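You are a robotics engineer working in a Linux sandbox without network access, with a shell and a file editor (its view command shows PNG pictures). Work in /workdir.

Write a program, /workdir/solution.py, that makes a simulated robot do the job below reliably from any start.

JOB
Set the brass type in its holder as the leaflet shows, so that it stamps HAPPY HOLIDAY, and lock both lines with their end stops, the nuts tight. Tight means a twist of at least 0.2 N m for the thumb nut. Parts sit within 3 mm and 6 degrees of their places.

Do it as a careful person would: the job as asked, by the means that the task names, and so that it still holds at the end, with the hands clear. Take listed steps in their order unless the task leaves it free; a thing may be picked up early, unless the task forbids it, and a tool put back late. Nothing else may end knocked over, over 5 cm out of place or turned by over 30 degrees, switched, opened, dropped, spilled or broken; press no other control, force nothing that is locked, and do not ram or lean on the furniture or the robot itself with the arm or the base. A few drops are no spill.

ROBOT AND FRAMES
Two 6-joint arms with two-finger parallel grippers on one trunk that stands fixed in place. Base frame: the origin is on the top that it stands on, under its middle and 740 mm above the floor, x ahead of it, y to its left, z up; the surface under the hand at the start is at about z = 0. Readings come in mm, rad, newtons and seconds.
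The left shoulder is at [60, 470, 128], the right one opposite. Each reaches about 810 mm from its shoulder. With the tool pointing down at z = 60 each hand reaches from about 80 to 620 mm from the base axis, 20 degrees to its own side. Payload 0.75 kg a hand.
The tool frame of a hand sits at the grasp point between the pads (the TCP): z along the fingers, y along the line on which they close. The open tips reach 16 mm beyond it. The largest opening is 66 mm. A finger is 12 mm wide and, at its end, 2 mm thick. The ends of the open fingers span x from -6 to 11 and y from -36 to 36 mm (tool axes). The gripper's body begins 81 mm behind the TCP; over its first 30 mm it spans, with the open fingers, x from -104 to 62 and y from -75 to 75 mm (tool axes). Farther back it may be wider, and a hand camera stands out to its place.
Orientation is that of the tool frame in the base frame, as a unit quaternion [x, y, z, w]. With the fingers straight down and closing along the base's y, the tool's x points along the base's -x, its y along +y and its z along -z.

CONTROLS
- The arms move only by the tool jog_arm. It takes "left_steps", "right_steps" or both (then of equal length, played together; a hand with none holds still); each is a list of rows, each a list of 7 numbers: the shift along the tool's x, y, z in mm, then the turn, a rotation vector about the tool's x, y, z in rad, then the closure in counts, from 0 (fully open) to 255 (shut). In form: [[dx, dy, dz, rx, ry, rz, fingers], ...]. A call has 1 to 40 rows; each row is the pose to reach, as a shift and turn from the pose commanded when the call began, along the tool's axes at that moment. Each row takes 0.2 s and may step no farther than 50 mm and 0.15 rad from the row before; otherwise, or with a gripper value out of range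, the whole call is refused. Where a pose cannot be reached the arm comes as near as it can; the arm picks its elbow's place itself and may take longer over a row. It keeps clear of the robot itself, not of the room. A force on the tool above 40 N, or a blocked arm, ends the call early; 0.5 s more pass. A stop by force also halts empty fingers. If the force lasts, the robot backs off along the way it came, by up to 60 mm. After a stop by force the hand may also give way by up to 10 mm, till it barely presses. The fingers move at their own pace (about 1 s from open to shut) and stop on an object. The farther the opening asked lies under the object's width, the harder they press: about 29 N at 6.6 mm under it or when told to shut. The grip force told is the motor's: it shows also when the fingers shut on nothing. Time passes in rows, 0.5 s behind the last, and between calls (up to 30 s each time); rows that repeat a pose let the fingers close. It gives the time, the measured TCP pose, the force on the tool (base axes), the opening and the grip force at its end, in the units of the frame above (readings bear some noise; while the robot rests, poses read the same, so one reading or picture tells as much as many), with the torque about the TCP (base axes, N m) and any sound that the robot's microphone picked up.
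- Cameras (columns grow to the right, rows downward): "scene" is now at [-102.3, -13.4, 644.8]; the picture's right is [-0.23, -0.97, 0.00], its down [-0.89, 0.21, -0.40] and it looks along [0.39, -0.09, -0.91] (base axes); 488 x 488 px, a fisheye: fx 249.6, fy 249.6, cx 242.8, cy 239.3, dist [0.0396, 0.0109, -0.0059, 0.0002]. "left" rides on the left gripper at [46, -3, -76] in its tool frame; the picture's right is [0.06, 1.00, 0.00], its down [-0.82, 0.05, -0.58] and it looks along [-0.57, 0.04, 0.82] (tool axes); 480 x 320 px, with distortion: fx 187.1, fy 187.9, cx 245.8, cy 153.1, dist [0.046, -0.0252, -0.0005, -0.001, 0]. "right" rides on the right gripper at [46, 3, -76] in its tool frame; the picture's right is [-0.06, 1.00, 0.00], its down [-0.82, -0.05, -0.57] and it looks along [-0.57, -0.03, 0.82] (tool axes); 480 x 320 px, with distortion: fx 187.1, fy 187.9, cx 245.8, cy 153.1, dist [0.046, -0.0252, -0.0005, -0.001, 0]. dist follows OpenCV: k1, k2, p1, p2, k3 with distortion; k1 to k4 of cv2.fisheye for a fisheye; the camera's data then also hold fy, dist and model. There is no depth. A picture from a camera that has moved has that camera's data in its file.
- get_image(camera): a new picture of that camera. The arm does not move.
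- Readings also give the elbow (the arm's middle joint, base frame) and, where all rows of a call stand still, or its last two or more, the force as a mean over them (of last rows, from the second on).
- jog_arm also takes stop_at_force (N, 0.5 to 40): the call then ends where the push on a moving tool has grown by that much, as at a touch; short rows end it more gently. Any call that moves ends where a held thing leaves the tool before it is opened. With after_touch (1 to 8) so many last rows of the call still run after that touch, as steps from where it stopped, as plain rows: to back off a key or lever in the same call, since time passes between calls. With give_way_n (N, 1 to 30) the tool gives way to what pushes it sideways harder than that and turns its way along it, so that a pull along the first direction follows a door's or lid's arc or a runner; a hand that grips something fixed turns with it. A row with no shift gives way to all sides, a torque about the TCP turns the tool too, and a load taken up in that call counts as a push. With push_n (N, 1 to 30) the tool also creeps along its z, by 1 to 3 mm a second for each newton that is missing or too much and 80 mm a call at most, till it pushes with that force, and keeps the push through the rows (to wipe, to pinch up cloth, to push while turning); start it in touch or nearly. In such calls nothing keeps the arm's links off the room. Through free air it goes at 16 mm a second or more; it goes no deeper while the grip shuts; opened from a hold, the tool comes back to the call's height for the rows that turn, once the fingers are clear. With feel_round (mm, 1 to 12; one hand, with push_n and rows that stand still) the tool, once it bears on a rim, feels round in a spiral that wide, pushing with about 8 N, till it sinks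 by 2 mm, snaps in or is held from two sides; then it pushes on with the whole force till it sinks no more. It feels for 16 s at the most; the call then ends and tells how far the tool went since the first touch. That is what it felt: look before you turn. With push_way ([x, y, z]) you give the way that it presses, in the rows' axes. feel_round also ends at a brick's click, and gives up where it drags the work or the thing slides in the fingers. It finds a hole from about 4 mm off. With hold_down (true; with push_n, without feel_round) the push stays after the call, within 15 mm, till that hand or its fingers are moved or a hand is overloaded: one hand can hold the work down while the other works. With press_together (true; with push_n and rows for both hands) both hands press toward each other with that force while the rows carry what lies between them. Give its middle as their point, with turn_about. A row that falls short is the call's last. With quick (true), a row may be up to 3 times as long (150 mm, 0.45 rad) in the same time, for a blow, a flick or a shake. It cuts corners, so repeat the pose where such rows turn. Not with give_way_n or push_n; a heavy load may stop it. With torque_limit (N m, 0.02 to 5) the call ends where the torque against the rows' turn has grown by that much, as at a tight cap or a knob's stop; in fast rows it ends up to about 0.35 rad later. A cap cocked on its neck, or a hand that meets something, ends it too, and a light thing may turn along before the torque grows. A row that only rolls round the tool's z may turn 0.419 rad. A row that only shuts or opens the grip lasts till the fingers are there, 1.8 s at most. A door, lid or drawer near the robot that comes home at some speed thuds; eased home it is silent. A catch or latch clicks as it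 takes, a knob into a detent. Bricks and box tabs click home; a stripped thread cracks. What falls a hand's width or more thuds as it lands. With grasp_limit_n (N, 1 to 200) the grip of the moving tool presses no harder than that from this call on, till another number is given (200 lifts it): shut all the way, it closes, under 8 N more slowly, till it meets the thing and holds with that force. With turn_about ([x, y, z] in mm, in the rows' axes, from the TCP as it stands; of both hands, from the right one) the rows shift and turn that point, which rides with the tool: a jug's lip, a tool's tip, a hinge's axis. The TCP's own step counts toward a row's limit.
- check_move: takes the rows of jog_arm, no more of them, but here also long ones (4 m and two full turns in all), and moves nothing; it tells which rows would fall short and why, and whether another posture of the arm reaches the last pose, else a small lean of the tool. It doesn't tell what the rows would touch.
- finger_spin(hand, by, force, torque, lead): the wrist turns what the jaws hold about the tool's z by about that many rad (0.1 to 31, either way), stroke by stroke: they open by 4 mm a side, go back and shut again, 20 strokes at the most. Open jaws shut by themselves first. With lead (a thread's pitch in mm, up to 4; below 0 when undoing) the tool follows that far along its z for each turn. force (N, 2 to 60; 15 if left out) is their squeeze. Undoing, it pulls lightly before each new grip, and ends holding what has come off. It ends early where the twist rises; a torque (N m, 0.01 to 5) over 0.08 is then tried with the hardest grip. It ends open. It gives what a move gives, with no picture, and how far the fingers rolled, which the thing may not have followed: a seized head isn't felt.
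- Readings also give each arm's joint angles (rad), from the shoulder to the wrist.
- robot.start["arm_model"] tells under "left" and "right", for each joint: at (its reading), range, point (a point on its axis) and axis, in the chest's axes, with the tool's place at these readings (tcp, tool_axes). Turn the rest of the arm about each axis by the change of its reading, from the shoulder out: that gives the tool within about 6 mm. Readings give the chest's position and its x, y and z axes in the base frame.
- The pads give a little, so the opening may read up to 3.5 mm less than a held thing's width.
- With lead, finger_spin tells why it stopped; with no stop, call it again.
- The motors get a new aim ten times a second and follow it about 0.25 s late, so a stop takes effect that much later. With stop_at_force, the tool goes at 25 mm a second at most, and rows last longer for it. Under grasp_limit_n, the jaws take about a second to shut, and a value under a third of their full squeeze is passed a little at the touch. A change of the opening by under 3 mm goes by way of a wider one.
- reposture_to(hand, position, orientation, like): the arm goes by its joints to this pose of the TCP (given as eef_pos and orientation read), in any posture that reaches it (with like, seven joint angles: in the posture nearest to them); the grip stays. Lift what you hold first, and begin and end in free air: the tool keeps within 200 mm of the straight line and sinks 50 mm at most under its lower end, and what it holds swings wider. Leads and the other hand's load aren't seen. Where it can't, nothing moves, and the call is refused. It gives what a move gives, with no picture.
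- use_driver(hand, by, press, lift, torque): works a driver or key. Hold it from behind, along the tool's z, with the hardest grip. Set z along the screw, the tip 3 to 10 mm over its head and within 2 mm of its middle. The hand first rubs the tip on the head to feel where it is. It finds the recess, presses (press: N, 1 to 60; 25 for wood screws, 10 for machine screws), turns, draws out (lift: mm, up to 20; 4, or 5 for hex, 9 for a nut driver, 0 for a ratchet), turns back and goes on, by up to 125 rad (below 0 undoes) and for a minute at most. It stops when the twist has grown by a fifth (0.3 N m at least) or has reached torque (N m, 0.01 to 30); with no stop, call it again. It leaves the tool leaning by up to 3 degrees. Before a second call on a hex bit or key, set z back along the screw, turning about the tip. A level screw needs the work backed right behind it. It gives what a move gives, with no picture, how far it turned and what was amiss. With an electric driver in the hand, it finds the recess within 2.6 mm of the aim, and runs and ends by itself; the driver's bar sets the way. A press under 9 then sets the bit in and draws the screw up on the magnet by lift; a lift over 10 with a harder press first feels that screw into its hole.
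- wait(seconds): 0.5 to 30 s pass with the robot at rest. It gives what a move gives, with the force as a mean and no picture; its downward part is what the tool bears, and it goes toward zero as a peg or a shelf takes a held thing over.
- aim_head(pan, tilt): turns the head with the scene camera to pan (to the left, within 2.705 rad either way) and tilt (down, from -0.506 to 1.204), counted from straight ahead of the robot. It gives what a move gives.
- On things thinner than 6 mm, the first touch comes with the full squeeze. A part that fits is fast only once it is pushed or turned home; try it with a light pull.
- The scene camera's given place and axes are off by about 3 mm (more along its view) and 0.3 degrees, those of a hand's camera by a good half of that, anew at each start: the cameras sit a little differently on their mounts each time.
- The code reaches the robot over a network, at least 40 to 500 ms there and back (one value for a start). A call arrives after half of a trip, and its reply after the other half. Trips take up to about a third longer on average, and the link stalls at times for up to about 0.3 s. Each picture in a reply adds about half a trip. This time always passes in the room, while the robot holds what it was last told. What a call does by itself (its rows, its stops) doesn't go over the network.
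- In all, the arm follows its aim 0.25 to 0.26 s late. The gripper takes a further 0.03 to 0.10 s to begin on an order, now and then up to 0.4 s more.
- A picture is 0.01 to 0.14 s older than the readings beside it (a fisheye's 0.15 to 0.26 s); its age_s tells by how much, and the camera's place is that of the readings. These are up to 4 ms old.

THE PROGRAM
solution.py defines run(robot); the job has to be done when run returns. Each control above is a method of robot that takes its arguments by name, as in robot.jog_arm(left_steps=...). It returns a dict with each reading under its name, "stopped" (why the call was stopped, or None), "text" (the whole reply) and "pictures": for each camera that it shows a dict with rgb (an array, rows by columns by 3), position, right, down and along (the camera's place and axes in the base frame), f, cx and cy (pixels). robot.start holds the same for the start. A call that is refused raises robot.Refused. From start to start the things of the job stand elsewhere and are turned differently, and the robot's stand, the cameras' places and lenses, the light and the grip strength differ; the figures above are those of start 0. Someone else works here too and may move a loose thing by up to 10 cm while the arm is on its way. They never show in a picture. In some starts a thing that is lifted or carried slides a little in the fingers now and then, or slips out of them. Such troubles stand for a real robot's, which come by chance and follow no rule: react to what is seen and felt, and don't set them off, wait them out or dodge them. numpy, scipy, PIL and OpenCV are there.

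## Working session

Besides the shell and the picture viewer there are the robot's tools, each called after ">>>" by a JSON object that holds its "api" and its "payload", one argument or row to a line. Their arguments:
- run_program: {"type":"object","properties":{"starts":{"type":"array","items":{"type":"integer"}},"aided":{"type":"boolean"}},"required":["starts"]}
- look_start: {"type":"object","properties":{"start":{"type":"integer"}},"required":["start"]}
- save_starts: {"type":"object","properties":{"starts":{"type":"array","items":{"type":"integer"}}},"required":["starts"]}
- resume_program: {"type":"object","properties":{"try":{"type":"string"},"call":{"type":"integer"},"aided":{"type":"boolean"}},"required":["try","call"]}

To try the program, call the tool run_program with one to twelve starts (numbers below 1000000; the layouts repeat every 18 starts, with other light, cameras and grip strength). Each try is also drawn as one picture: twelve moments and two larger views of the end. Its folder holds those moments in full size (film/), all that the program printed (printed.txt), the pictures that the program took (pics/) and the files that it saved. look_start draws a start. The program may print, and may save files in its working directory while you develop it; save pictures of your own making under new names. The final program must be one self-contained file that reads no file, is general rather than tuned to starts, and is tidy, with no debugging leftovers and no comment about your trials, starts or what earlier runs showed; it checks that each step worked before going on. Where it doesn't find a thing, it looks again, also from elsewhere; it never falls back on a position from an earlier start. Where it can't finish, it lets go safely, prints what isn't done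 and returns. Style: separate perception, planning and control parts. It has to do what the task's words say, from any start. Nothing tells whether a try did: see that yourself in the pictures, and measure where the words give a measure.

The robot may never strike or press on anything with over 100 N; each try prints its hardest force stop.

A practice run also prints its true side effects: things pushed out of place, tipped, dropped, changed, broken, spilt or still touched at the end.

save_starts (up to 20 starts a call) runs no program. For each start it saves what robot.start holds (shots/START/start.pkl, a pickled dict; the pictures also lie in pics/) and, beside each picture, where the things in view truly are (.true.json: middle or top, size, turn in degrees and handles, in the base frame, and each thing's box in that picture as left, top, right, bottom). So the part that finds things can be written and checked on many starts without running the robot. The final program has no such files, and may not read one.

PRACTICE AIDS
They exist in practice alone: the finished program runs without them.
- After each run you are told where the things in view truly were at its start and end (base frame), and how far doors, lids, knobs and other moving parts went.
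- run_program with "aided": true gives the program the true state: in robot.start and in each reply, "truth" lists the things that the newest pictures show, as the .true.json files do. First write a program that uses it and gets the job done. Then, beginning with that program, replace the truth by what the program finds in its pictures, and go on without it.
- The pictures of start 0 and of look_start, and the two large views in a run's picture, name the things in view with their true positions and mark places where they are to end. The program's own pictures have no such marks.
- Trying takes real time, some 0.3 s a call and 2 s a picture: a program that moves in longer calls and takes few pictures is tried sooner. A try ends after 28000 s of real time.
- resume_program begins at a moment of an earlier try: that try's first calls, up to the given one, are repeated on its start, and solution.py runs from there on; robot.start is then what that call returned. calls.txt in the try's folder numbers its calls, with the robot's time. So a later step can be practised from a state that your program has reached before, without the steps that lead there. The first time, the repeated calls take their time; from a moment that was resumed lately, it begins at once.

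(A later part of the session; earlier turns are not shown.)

```bash
cd /workdir; ls; wc -l src/*.py
```

```text
__pycache__
build.py
cal.py
cal0.pkl
chain.py
crop.py
det4.pkl
dev.py
ed.py
explore.py
geo.py
gl.py
hooks.py
kin.py
mont.py
pics
pics.py
plan.json
prog.py
runs
shots
solution.py
src
start0
t1.py
t10.py
t11.py
t12.py
t13.py
t14.py
t15.py
t16.py
t17.py
t18.py
t19.py
t2.py
t20.py
t21.py
t22.py
t3.py
t4.py
t5.py
t6.py
t7.py
t8.py
t9.py
text.npy
tr.sh
v
  173 src/1_common.py
  412 src/2_pictures.py
  101 src/3_table.py
  257 src/4_atlas.py
  304 src/5_plan.py
  138 src/6_arm.py
  243 src/7_job.py
 1628 total
```

```bash
cd /workdir; cat src/1_common.py src/2_pictures.py
```

```text
"""Sets brass type in its holder to stamp HAPPY HOLIDAY and locks both lines.

Lengths are in mm, angles in rad, poses are 4 x 4 matrices in the base frame.
"""
import functools
import itertools
from collections import namedtuple
from dataclasses import dataclass

import cv2
import numpy as np
from scipy.optimize import least_squares
from scipy.spatial.transform import Rotation

# =============================================================================
# The job and its things
# =============================================================================

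# The holder's frame lies on the table, under the middle of the end bar's inner face. Its x
# runs along the channels toward that bar, its y away from the robot. Each line is given, as
# in the leaflet, from the bar on, with the y of its channel.
LINES = (("*HAPPY*", 25.0), ("HOLIDAY", -25.0))
PLATE_SIZE, PLATE_MIDDLE, PLATE_TOP = (242.0, 119.0), -79.0, 12.0
RAIL_LENGTH, RAIL_TOP = 130.0, 18.0
STUD_X, STUD_TOP = -146.4, 30.0
BOLT_X, BOLT_Y = (-188.5, 33.0), 48.5
TRAY_FLOOR, TRAY_RIM = 5.0, 11.0
LEAFLET_WIDTH, LEAFLET_HEIGHT, LEAFLET_LEAN = 420.0, 258.0, np.radians(30)
NUT_TORQUE, NUT_PITCH = 0.3, 1.0

# A part's frame lies in the middle of its top, with z up. Parts are set with the holder's axes.
TYPE_WIDTH = {"*": 14, "A": 18, "D": 17, "E": 15, "H": 17, "I": 10, "L": 14, "N": 18, "O": 18,
              "P": 15, "Y": 16}
SIZE = {kind: (width, 22.0, 23.0) for kind, width in TYPE_WIDTH.items()}
SIZE.update(stop=(70.0, 21.0, 10.0), nut=(26.0, 26.0, 12.0), block=(24.0, 24.0, 23.0))
SAME_WHEN_TURNED = {"*", "H", "I", "N", "O", "stop"}
GLYPH_RELIEF = 3.0

SIDES = ("left", "right")
FINGERTIP, PINCH = 16.0, np.array([2.5, 0.0, 12.0])

# The head's post and the arms' bases as upright cylinders: x, y, top, radius.
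ROBOT_BODY = ([(0, 0, 55, 52), (0, 0, 140, 36), (-15, 0, 700, 24), (-45, 0, 700, 24)]
              + [(x, y, top, radius) for y in (-470, 470)
                 for x, top, radius in ((60, 12, 105), (60, 175, 62), (-40, 80, 60))])


def rot(axis, angle):
    c, s = np.cos(angle), np.sin(angle)
    return np.array({"x": [[1, 0, 0], [0, c, -s], [0, s, c]],
                     "y": [[c, 0, s], [0, 1, 0], [-s, 0, c]],
                     "z": [[c, -s, 0], [s, c, 0], [0, 0, 1]]}[axis], float)


def frame(position=(0, 0, 0), rotation=None):
    pose = np.eye(4)
    pose[:3, 3] = position
    if rotation is not None:
        pose[:3, :3] = rotation
    return pose


def level(x, y, z, yaw):
    return frame((x, y, z), rot("z", yaw))


def raised(pose, height):
    return frame((0, 0, height)) @ pose


def inverse(pose):
    return frame(-pose[:3, :3].T @ pose[:3, 3], pose[:3, :3].T)


def carry(pose, points):
    """The points of a frame, in the frame in which its pose is given."""
    return np.asarray(points, float) @ pose[:3, :3].T + pose[:3, 3]


def yaw_of(pose):
    return np.arctan2(pose[1, 0], pose[0, 0])


def wrap(angle, period=2 * np.pi):
    return (angle + period / 2) % period - period / 2


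def turn_vector(rotation):
    return Rotation.from_matrix(rotation).as_rotvec()


def turn_matrix(vector):
    return Rotation.from_rotvec(vector).as_matrix()


def apart(a, b):
    """The distance of two points, seen from above."""
    return np.hypot(a[0] - b[0], a[1] - b[1])


def box_corners(pose, size):
    return carry(pose, np.array(list(itertools.product((-.5, .5), (-.5, .5), (-1, 0)))) * size)


class Chain:
    """An arm's kinematics: waist, shoulder, elbow, forearm roll, wrist pitch and wrist roll."""

    JOINTS = [0, 1, 3, 4, 5, 6]

    def __init__(self, start, side):
        model = start["arm_model"][side]
        chest = np.round(start["chest position"])
        points = np.array(model["point"])[self.JOINTS] + chest
        tool = frame(model["tcp"] + chest, squared(np.transpose(model["tool_axes"])))
        roll_sign = np.sign(model["axis"][0][2])
        self.signs = np.array([roll_sign, 1, 1, roll_sign, 1, roll_sign])
        self.limits = np.sort(np.array(model["range"])[self.JOINTS] * self.signs[:, None]).T
        self.shoulder = points[1]
        self.upper = np.linalg.norm(points[2] - points[1])
        self.crank = np.arccos((points[2, 2] - points[1, 2]) / self.upper) - model["at"][1]
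        self.fore = np.linalg.norm(points[4] - points[2])
        self.hand = np.linalg.norm(tool[:3, 3] - points[4])
        self.mount = inverse(tool) @ picture_pose(start["pictures"][side])

    def links(self, q):
        """The tool's pose, and a point on each joint's axis with that axis."""
        waist = rot("z", q[0])
        fore = waist @ rot("y", q[1] + q[2])
        rolled = fore @ rot("z", q[3])
        tool = rolled @ rot("y", q[4]) @ rot("z", q[5])
        elbow = self.shoulder + self.upper * waist @ rot("y", q[1] + self.crank)[:, 2]
        wrist = elbow + self.fore * fore[:, 2]
        points = np.array([self.shoulder, self.shoulder, elbow, wrist, wrist, wrist])
        axes = np.array([waist[:, 2], waist[:, 1], waist[:, 1], fore[:, 2], rolled[:, 1],
                         tool[:, 2]])
        return frame(wrist + self.hand * tool[:, 2], tool), points, axes

    def pose(self, q):
        return self.links(q)[0]

    def jacobian(self, q, point=(0, 0, 0)):
        """How a point of the tool shifts and the tool turns with each joint."""
        tool, points, axes = self.links(q)
        return np.vstack([np.cross(axes, carry(tool, point) - points).T, axes.T])

    def joints(self, pose):
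        """The posture with the elbow up that gives a pose; the arm is stretched beyond reach."""
        x, y, z = pose[:3, 3] - self.hand * pose[:3, 2] - self.shoulder
        span = np.sqrt(x * x + y * y + z * z)
        cosine = (span ** 2 - self.upper ** 2 - self.fore ** 2) / (2 * self.upper * self.fore)
        bend = np.arccos(np.clip(cosine, -1, 1))
        lean = np.arccos(z / span) - np.arctan2(self.fore * np.sin(bend),
                                                self.upper + self.fore * np.cos(bend))
        waist = np.arctan2(y, x)
        w = (rot("z", waist) @ rot("y", lean + bend)).T @ pose[:3, :3]
        return np.array([waist, lean - self.crank, bend + self.crank, np.arctan2(w[1, 2], w[0, 2]),
                         np.arccos(np.clip(w[2, 2], -1, 1)), np.arctan2(w[2, 1], -w[2, 0])])

    def at_ease(self, q):
        """Whether a posture keeps off the joints' limits and off a straight elbow or wrist."""
        return bool(np.all(q > self.limits[0] + 0.1) and np.all(q < self.limits[1] - 0.1)
                    and q[2] > self.crank + 0.33 and q[4] > 0.35 and abs(q[3]) < 1.3)


def squared(axes):
    """The rotation nearest to three rounded axes."""
    u, _, v = np.linalg.svd(axes)
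    return u @ v


def picture_pose(picture):
    axes = np.transpose([picture["right"], picture["down"], picture["along"]])
    return frame(picture["position"], squared(axes))
# =============================================================================
# Perception: pictures
# =============================================================================

TABLE_COLOUR = np.array([90, 150, 115], np.float32)


def sample(image, pixels):
    """An image's values at any array of (column, row) pairs."""
    count = pixels[..., 0].size
    padded = np.zeros((count + -count % 256, 2), np.float32)
    padded[:count] = pixels.reshape(-1, 2)
    values = cv2.remap(image, padded.reshape(-1, 256, 2), None, cv2.INTER_LINEAR,
                       borderMode=cv2.BORDER_REPLICATE)
    return values.reshape(-1, *image.shape[2:])[:count].reshape(pixels.shape[:-1] + image.shape[2:])


def disc(diameter):
    return cv2.getStructuringElement(cv2.MORPH_ELLIPSE, (diameter, diameter))


def opened(mask, diameter):
    return cv2.morphologyEx(mask.astype(np.uint8), cv2.MORPH_OPEN, disc(diameter)) > 0


def closed(mask, diameter):
    return cv2.morphologyEx(mask.astype(np.uint8), cv2.MORPH_CLOSE, disc(diameter)) > 0


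def grown(mask, diameter):
    return cv2.dilate(mask.astype(np.uint8), disc(diameter)) > 0


def regions(mask):
    """The (column, row) pairs of each connected region, the largest first."""
    count, labels = cv2.connectedComponents(mask.astype(np.uint8))
    found = [np.argwhere(labels == label)[:, ::-1] for label in range(1, count)]
    return sorted(found, key=len, reverse=True)


def grid(half_x, half_y, step):
    """Points in a frame's x-y plane, in rows along x."""
    x, y = (np.arange(-round(half / step), round(half / step) + 1) * step
            for half in (half_x, half_y))
    return np.stack([*np.meshgrid(x, y), np.zeros((len(y), len(x)))], -1)


class Picture:
    """A picture with its camera's lens and pose."""

    def __init__(self, data):
        self.pose = picture_pose(data)
        self.focal = np.array([data["f"], data.get("fy", data["f"])])
        self.centre = np.array([data["cx"], data["cy"]])
        self.lens = np.array(data["dist"], float)
        self.fisheye = data["model"] == "fisheye"
        self.rgb = np.asarray(data["rgb"], np.float32) + 4
        red, green, blue = np.moveaxis(self.rgb, -1, 0)
        self.channel = {"light": 0.35 * red + 0.6 * green + 0.05 * blue, "yellow": red - blue}

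    def project(self, points):
        x, y, z = np.moveaxis(carry(inverse(self.pose), points), -1, 0)
        if self.fisheye:
            radius = np.hypot(x, y) + 1e-9
            angle = np.arctan2(radius, z)
            scale = angle * np.polyval([*self.lens[3::-1], 1], angle ** 2) / radius
            return np.stack([x * scale, y * scale], -1) * self.focal + self.centre
        z = np.maximum(z, 0.55 * np.hypot(x, y) + 1e-9)
        x, y = x / z, y / z
        k1, k2, p1, p2, k3 = self.lens
        r2 = x * x + y * y
        scale = 1 + r2 * (k1 + r2 * (k2 + r2 * k3))
        return np.stack([x * scale + 2 * p1 * x * y + p2 * (r2 + 2 * x * x),
                         y * scale + 2 * p2 * x * y + p1 * (r2 + 2 * y * y)],
                        -1) * self.focal + self.centre

    def read(self, image, points):
        return sample(image, self.project(points))


class HandPicture(Picture):
    """A hand camera's picture. Its pose is put right by the Atlas."""

    def __init__(self, data, side, chain, opening):
        super().__init__(data)
        self.side, self.opening, self.mount = side, opening, chain.mount
        self.joints = chain.joints(self.pose @ inverse(chain.mount))

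    def range_to(self, point):
        return np.linalg.norm(point - self.pose[:3, 3])

    def shows(self, points):
        """Whether all these points lie in the picture and clear of the fingers."""
        pixels = self.project(points)
        eye = self.mount[:3, 3]
        rays = carry(inverse(self.pose), points) @ self.mount[:3, :3].T
        past_the_tips = -rays[:, 0] < 0.41 * rays[:, 2]
        to_fingers_back = np.minimum(1, (eye[0] + 8) / np.maximum(-rays[:, 0], 1))
        between = np.abs(eye[1] + rays[:, 1] * to_fingers_back) < self.opening / 2
        return bool(np.all(past_the_tips | between) and np.all(pixels > 1)
                    and np.all(pixels < np.array(self.rgb.shape[1::-1]) - 2))

    def on_plane(self, pixels, height):
        """Where the rays of some pixels meet a level plane; rays that run flat are left out."""
        matrix = np.vstack([np.c_[np.diag(self.focal), self.centre], [0, 0, 1]])
        flat = cv2.undistortPoints(pixels.astype(float)[:, None], matrix, self.lens)[:, 0]
        rays = np.c_[flat, np.ones(len(flat))] @ self.pose[:3, :3].T
        rays = rays[rays[:, 2] < -0.45 * np.linalg.norm(rays, axis=1)]
        return self.pose[:3, 3] + rays * (height - self.pose[2, 3]) / rays[:, 2:]


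# =============================================================================
# Perception: flat patterns (glyphs, the holder's words, the holes of stops and nuts)
# =============================================================================

Match = namedtuple("Match", "kind pose score")


class Pattern:
    """A drawing in a frame's x-y plane, compared with pictures within a window.

    The window lies on the drawing's ground, which is `relief` lower.
    """

    STEP, HALF = 0.1, 420

    def __init__(self, kind, window, channel="light", ground=0.0, relief=0.0):
        self.kind, self.window, self.channel, self.relief = kind, window, channel, relief
        self.image = np.full((2 * self.HALF + 1,) * 2, ground, np.float32)
        self.blurred = {}

    def _cells(self, points):
        return np.round((np.array(points, float) / self.STEP + self.HALF) * 16).astype(np.int32)

    def stroke(self, lines, width, value=1.0):
        cv2.polylines(self.image, [self._cells(line) for line in lines], False, value,
                      round(width / self.STEP), shift=4)
        return self

    def fill(self, outline, value=1.0):
        cv2.fillPoly(self.image, [self._cells(outline)], value, shift=4)
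        return self

    def values(self, points, blur):
        blur = round(blur, 1)
        if blur not in self.blurred:
            self.blurred[blur] = cv2.GaussianBlur(self.image, (0, 0), blur / self.STEP)
        return sample(self.blurred[blur], points[..., :2] / self.STEP + self.HALF)

    def outline(self, pose):
        return box_corners(pose, (2 * self.window[0], 2 * self.window[1], 0))

    def _blur(self, picture, pose):
        pixels = 0.7 if self.channel == "light" else 1.3
        return max(0.3, pixels * picture.range_to(pose[:3, 3]) / picture.focal[0])

    def _window(self, picture, pose, margin=0.0):
        """Points of the drawing's plane through which the camera sees the window."""
        x, y, z = carry(inverse(pose), picture.pose[:3, 3])
        parallax = np.array([x, y, 0]) * self.relief / max(z, 0.7 * np.hypot(x, y))
        return grid(*np.add(self.window, margin), 0.5) + parallax

    def search(self, picture, pose, reach):
        """The best match among shifts of up to `reach` in the pattern's own plane."""
        drawn = self.values(self._window(picture, pose), self._blur(picture, pose))
        points = self._window(picture, pose, reach)
        seen = picture.read(picture.channel[self.channel], carry(pose, points))
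        scores = cv2.matchTemplate(seen, drawn, cv2.TM_CCOEFF_NORMED)
        best = np.unravel_index(scores.argmax(), scores.shape)
        y, x = (np.array(best) - (np.array(scores.shape) - 1) / 2) * 0.5
        return Match(self.kind, pose @ frame((x, y, 0)), scores.max())

    def fit(self, picture, pose, free=(0, 1, 2, 5)):
        """Refines a pose. `free` picks from the shifts along and turns about its own axes."""
        local = self._window(picture, pose).reshape(-1, 3)
        drawn = self.values(local, self._blur(picture, pose)).astype(float)
        lighting = np.linalg.qr(np.c_[np.ones(len(local)), local[:, :2], drawn])[0]
        shading, figure = lighting[:, :3], lighting[:, 3]
        image = picture.channel[self.channel]
        layers = np.dstack([image, *np.gradient(image)[::-1]])
        free = list(free)
        for _ in range(15):
            pixels = picture.project(carry(pose, local))
            seen = sample(layers, pixels).astype(float)
            by_shift = np.stack([np.sum((picture.project(carry(pose, local + 0.1 * axis)) - pixels)
                                        * seen[:, 1:], 1) / 0.1 for axis in np.eye(3)], 1)
            columns = np.c_[seen[:, 0], np.c_[by_shift, np.cross(local, by_shift)][:, free]]
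            columns -= shading @ (shading.T @ columns)
            gain = figure @ columns
            score = gain[0] / (np.linalg.norm(columns[:, 0]) + 1e-9) * np.sign(figure @ drawn)
            if score < 0.2:
                break
            slopes = columns[:, 1:] - np.outer(columns[:, 0], gain[1:] / gain[0])
            step = np.zeros(6)
            step[free] = np.linalg.lstsq(slopes, gain[0] * figure - columns[:, 0], rcond=1e-6)[0]
            step /= max(1, np.linalg.norm(step[:3]) / 5, np.linalg.norm(step[3:]) / 0.15)
            pose = pose @ frame(step[:3], turn_matrix(step[3:]))
            if np.linalg.norm(step[:3]) < 0.02 and np.linalg.norm(step[3:]) < 0.002:
                break
        return Match(self.kind, pose, score)


def arc(x, y, radius_x, radius_y, first=0, last=360):
    angles = np.radians(np.linspace(first, last, 33))
    return list(zip(x + radius_x * np.cos(angles), y + radius_y * np.sin(angles)))


# The strokes of each sign as it reads, in a square from -1 to 1.
STROKES = {
    "<": [[(1, .65), (-1, -.1), (1, -.85)]],
    "A": [[(-1, -1), (0, 1), (1, -1)], [(-.7, -.4), (.7, -.4)]],
    "D": [[(-1, -1), (-1, 1), *arc(-.34, 0, 1.34, 1, 90, -90), (-1, -1)]],
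    "E": [[(1, 1), (-1, 1), (-1, -1), (1, -1)], [(-1, 0), (.6, 0)]],
    "F": [[(1, 1), (-1, 1), (-1, -1)], [(-1, 0), (.7, 0)]],
    "H": [[(-1, -1), (-1, 1)], [(1, -1), (1, 1)], [(-1, 0), (1, 0)]],
    "I": [[(0, -1), (0, 1)], [(-1, 1), (1, 1)], [(-1, -1), (1, -1)]],
    "L": [[(-1, 1), (-1, -1), (1, -1)]],
    "N": [[(-1, -1), (-1, 1), (1, -1), (1, 1)]],
    "O": [arc(0, 0, 1, 1)],
    "P": [[(-1, -1), (-1, 1), *arc(0, .42, 1, .58, 90, -90), (-1, -.16)]],
    "R": [[(-1, -1), (-1, 1), *arc(0, .48, .9, .52, 90, -90), (-1, -.04)], [(0, -.04), (1, -1)]],
    "S": [arc(0, .52, .9, .48, 40, 270) + arc(0, -.48, 1, .52, 90, -145)],
    "T": [[(-1, 1), (1, 1)], [(0, 1), (0, -1)]],
    "Y": [[(-1, 1), (0, -.1), (1, 1)], [(0, -.1), (0, -1)]],
}
GLYPH_HALF_WIDTH = {"A": 6.0, "D": 5.78, "E": 4.5, "H": 5.76, "I": 2.14, "L": 4.3, "N": 6.5,
                    "O": 6.23, "P": 4.73, "Y": 5.48}
STAR = [(0, 8.5), (2, 2), (6.2, 0), (2, -2), (0, -8.5), (-2, -2), (-6.2, 0), (-2, 2)]

# The words on the holder's middle rail: each sign with the x of its left and right side.
RAIL_WORDS = (
    (("E", -111.35, -107.9), ("N", -106.05, -102.55), ("D", -100.35, -96.65)),
    (("<", -90.85, -87.45), ("<", -86.3, -82.85), ("<", -81.75, -78.3)),
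    (("F", -72.65, -69.3), ("I", -67.55, -67.55), ("R", -65.5, -61.85), ("S", -60.0, -56.6),
     ("T", -55.2, -51.4)),
    (("L", -47.7, -44.8), ("E", -43.2, -39.8), ("T", -38.5, -34.7), ("T", -33.8, -29.9),
     ("E", -28.5, -25.1), ("R", -23.2, -19.5)),
)


def glyph_pattern(kind):
    pattern = Pattern(kind, (TYPE_WIDTH[kind] / 2 - 1.5, 9.5), relief=GLYPH_RELIEF)
    if kind == "*":
        return pattern.fill(STAR)
    mirrored = (-GLYPH_HALF_WIDTH[kind], 7.22)
    return pattern.stroke([np.multiply(line, mirrored) for line in STROKES[kind]], 2.8)


def word_pattern(word):
    """A word's pattern, and its place in the holder's frame."""
    first, last = word[0][1], word[-1][2]
    middle = (first + last) / 2
    pattern = Pattern("holder", ((last - first) / 2 + 2, 5.0), ground=1.0)
    for sign, left, right in word:
        scale, shift = ((right - left) / 2, 2.35), ((left + right) / 2 - middle, 0)
        pattern.stroke([np.multiply(line, scale) + shift for line in STROKES[sign]], 0.7, 0.0)
    return pattern, np.array([middle, 0, RAIL_TOP])


GLYPHS = {kind: glyph_pattern(kind) for kind in TYPE_WIDTH}
WORDS = [word_pattern(word) for word in RAIL_WORDS]
NUT = Pattern("nut", (15.0, 15.0), "yellow").fill(arc(0, 0, 12.7, 12.7)).fill(arc(0, 0, 3, 3), 0.3)
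STOP = Pattern("stop", (41.0, 17.0), ground=1.0).fill(
    [(-35, -11.5), (35, -11.5), (35, 11.5), (-35, 11.5)], 0.0)


class GlyphReader:
    """Finds the standing pieces of type in a hand camera's picture."""

    STEP, RADIUS, PLAY = 0.9, 15, 4

    def __init__(self):
        points = grid(*[self.RADIUS * self.STEP] * 2, self.STEP)
        self.inside = np.linalg.norm(points, axis=-1) <= self.RADIUS * self.STEP
        self.labels, drawings, windows = [], [], []
        for kind, pattern in GLYPHS.items():
            for yaw in np.radians(np.arange(0, 180 if kind in SAME_WHEN_TURNED else 360, 10)):
                local = points[self.inside] @ rot("z", yaw)
                window = np.all(np.abs(local[:, :2]) < np.add(pattern.window, 0.8), 1)
                drawn = pattern.values(local, 0.8)
                drawn = (drawn - drawn[window].mean()) * window
                self.labels.append((kind, yaw))
                drawings.append(drawn / np.linalg.norm(drawn))
                windows.append(window)
        self.drawings, self.windows = np.float32(drawings).T, np.float32(windows).T

    def read(self, picture, height=26.0):
        found = []
        for spot in self._bright_spots(picture, height):
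            fits = [GLYPHS[guess.kind].fit(picture, guess.pose)
                    for guess in self._guesses(picture, spot)]
            best = max(fits, key=lambda match: match.score, default=None)
            if (best and best.score > 0.87 and abs(best.pose[2, 3] - height) < 35
                    and picture.shows(GLYPHS[best.kind].outline(best.pose))
                    and all(apart(best.pose[:3, 3], other.pose[:3, 3]) > 8 for other in found)):
                found.append(best)
        return found

    @staticmethod
    def _bright_spots(picture, height):
        light = picture.channel["light"]
        ground = cv2.morphologyEx(light, cv2.MORPH_OPEN, disc(13))
        red, green, blue = np.moveaxis(picture.rgb, -1, 0)
        bright = ((light > 1.7 * ground) & (light > 0.85 * np.percentile(light, 80))
                  & (red > 0.85 * green) & (green > 1.08 * blue))
        for pixels in regions(grown(bright, 3)):
            points = picture.on_plane(pixels, height)
            if len(points) > 25:
                middle, size, _ = cv2.minAreaRect(np.float32(points[:, :2]))
                spot = np.array([*middle, height])
                if 10 < max(size) < 38 and picture.range_to(spot) < 250:
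                    yield spot

    def _guesses(self, picture, spot):
        """The few kinds that fit best near a spot, each with its rough pose."""
        points = spot + grid(*[(self.RADIUS + self.PLAY) * self.STEP] * 2, self.STEP)
        patch = picture.read(picture.channel["light"], points)
        shifted = np.lib.stride_tricks.sliding_window_view(patch - patch.mean(), self.inside.shape)
        seen = shifted[:, :, self.inside].reshape(-1, self.inside.sum())
        spread = seen ** 2 @ self.windows - (seen @ self.windows) ** 2 / self.windows.sum(0)
        scores = seen @ self.drawings / np.sqrt(np.maximum(spread, 1))
        shifts = grid(*[self.PLAY * self.STEP] * 2, self.STEP).reshape(-1, 3)
        guesses = {}
        for label in np.argsort(-scores.max(0))[:12]:
            kind, yaw = self.labels[label]
            score = scores[:, label].max()
            if kind not in guesses and score > max(0.45, scores.max() - 0.15):
                pose = level(*(spot + shifts[scores[:, label].argmax()]), yaw)
                guesses[kind] = Match(kind, pose, score)
        return list(guesses.values())[:3]


def outline_offset(picture, pose, size, axis, sign, stretch, reach):
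    """How far outside a dark box's side, along a stretch of it, the picture turns light."""
    eye = carry(inverse(pose), picture.pose[:3, 3])
    offsets = np.arange(-reach, reach + 0.1, 0.2)
    points = np.zeros((len(offsets), 15, 3))
    points[..., axis] = sign * (size[axis] / 2 + offsets[:, None])
    points[..., 1 - axis] = np.linspace(*stretch, 15)
    points[..., 2] = -size[2] * (sign * eye[axis] > size[axis] / 2)
    profile = np.median(picture.read(picture.channel["light"], carry(pose, points)), 1)
    face = np.median(picture.read(picture.channel["light"], carry(pose, grid(25, 5, 2.5))))
    rise = cv2.GaussianBlur(np.gradient(np.maximum(profile, face)), (1, 0), 1.5, sigmaY=1.5).ravel()
    steep = np.maximum(rise - 0.6 * rise.max(), 0) * (np.abs(offsets - offsets[rise.argmax()]) < 1.5)
    return steep @ offsets / steep.sum() if rise.max() > 0.012 * face else np.nan


def fit_stop(picture, pose, reach=4.0):
    """A stop's pose from its outline, or None."""
    size = SIZE["stop"]
    for reach in (reach, 2.5, 2.0):
        ends = [outline_offset(picture, pose, size, 0, sign, (-6, 6), reach) for sign in (1, -1)]
        sides = np.array([[outline_offset(picture, pose, size, 1, sign, (x - 6, x + 6), reach)
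                           for sign in (1, -1)] for x in (25, -25)])
        if np.isnan([*ends, *sides.ravel()]).any():
            return None
        front, rear = (sides[:, 0] - sides[:, 1]) / 2
        pose = pose @ level((ends[0] - ends[1]) / 2, (front + rear) / 2, 0, (front - rear) / 50)
    too_large = [sum(ends), *sides.sum(1)]
    print("   stop", np.round(too_large, 2), np.round([ends[0] - ends[1], front, rear], 2))
    if np.all(np.abs(too_large) < (5, 2, 2)) and picture.shows(box_corners(pose, (70, 21, 0))):
        return Match("stop", pose, 1.0)
    return None


def find_hardware(picture, kind, pose, reach):
    """A stop or a nut that lies within `reach` of a pose, or None."""
    if kind == "stop":
        turned = [STOP.search(picture, pose @ level(0, 0, 0, yaw), reach)
                  for yaw in np.radians((-14, -7, 0, 7, 14))]
        best = max(turned, key=lambda match: match.score)
        return fit_stop(picture, best.pose) if best.score > 0.6 else None
    match = NUT.fit(picture, NUT.search(picture, pose, reach).pose, free=(0, 1))
    face = picture.read(picture.rgb, carry(match.pose, np.c_[arc(0, 0, 8, 8), np.zeros(33)]))
    good = match.score > 0.85 and np.all(face[:, 0] > 1.5 * face[:, 2])
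    return match if good and picture.shows(NUT.outline(match.pose)) else None


def find_held(picture, kind, pose):
    """A part that is held near a pose, or None. Type may also have sunk or tipped."""
    if kind in GLYPHS:
        pattern = GLYPHS[kind]
        shifted = pattern.fit(picture, pattern.search(picture, pose, 6).pose, free=(0, 1))
        slid = shifted
        for _ in range(2):
            slid = pattern.fit(picture, slid.pose, free=(0, 1, 2, 4))
        change = inverse(shifted.pose) @ slid.pose
        match = slid if abs(change[2, 3]) > 3.5 or abs(change[0, 2]) > 0.1 else shifted
        return match if match.score > 0.85 else None
    return None


def find_set(picture, kind, pose):
    """A piece of type that stands near a pose in the holder, or None."""
    pattern = GLYPHS[kind]
    match = pattern.fit(picture, pattern.search(picture, pose, 5).pose, free=(0, 1, 5))
    return match if match.score > 0.85 else None


def find_words(picture, holder, reach):
    """The holder's words that a picture shows, as (place in the holder's frame, match)."""
    found = []
    for pattern, place in WORDS:
        pose = holder @ frame(place)
        if picture.range_to(pose[:3, 3]) < 190 and picture.shows(pattern.outline(pose)):
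            match = pattern.fit(picture, pattern.search(picture, pose, reach).pose, free=(0, 1))
            if match.score > 0.7 and picture.shows(pattern.outline(match.pose)):
                found.append((place, match))
    shifts = np.array([match.pose[:3, 3] - carry(holder, place) for place, match in found])
    agreeing = [word for word, shift in zip(found, shifts)
                if np.sum(np.linalg.norm(shifts - shift, axis=1) < 2.0) > 1]
    return found if reach < 4 else agreeing
```

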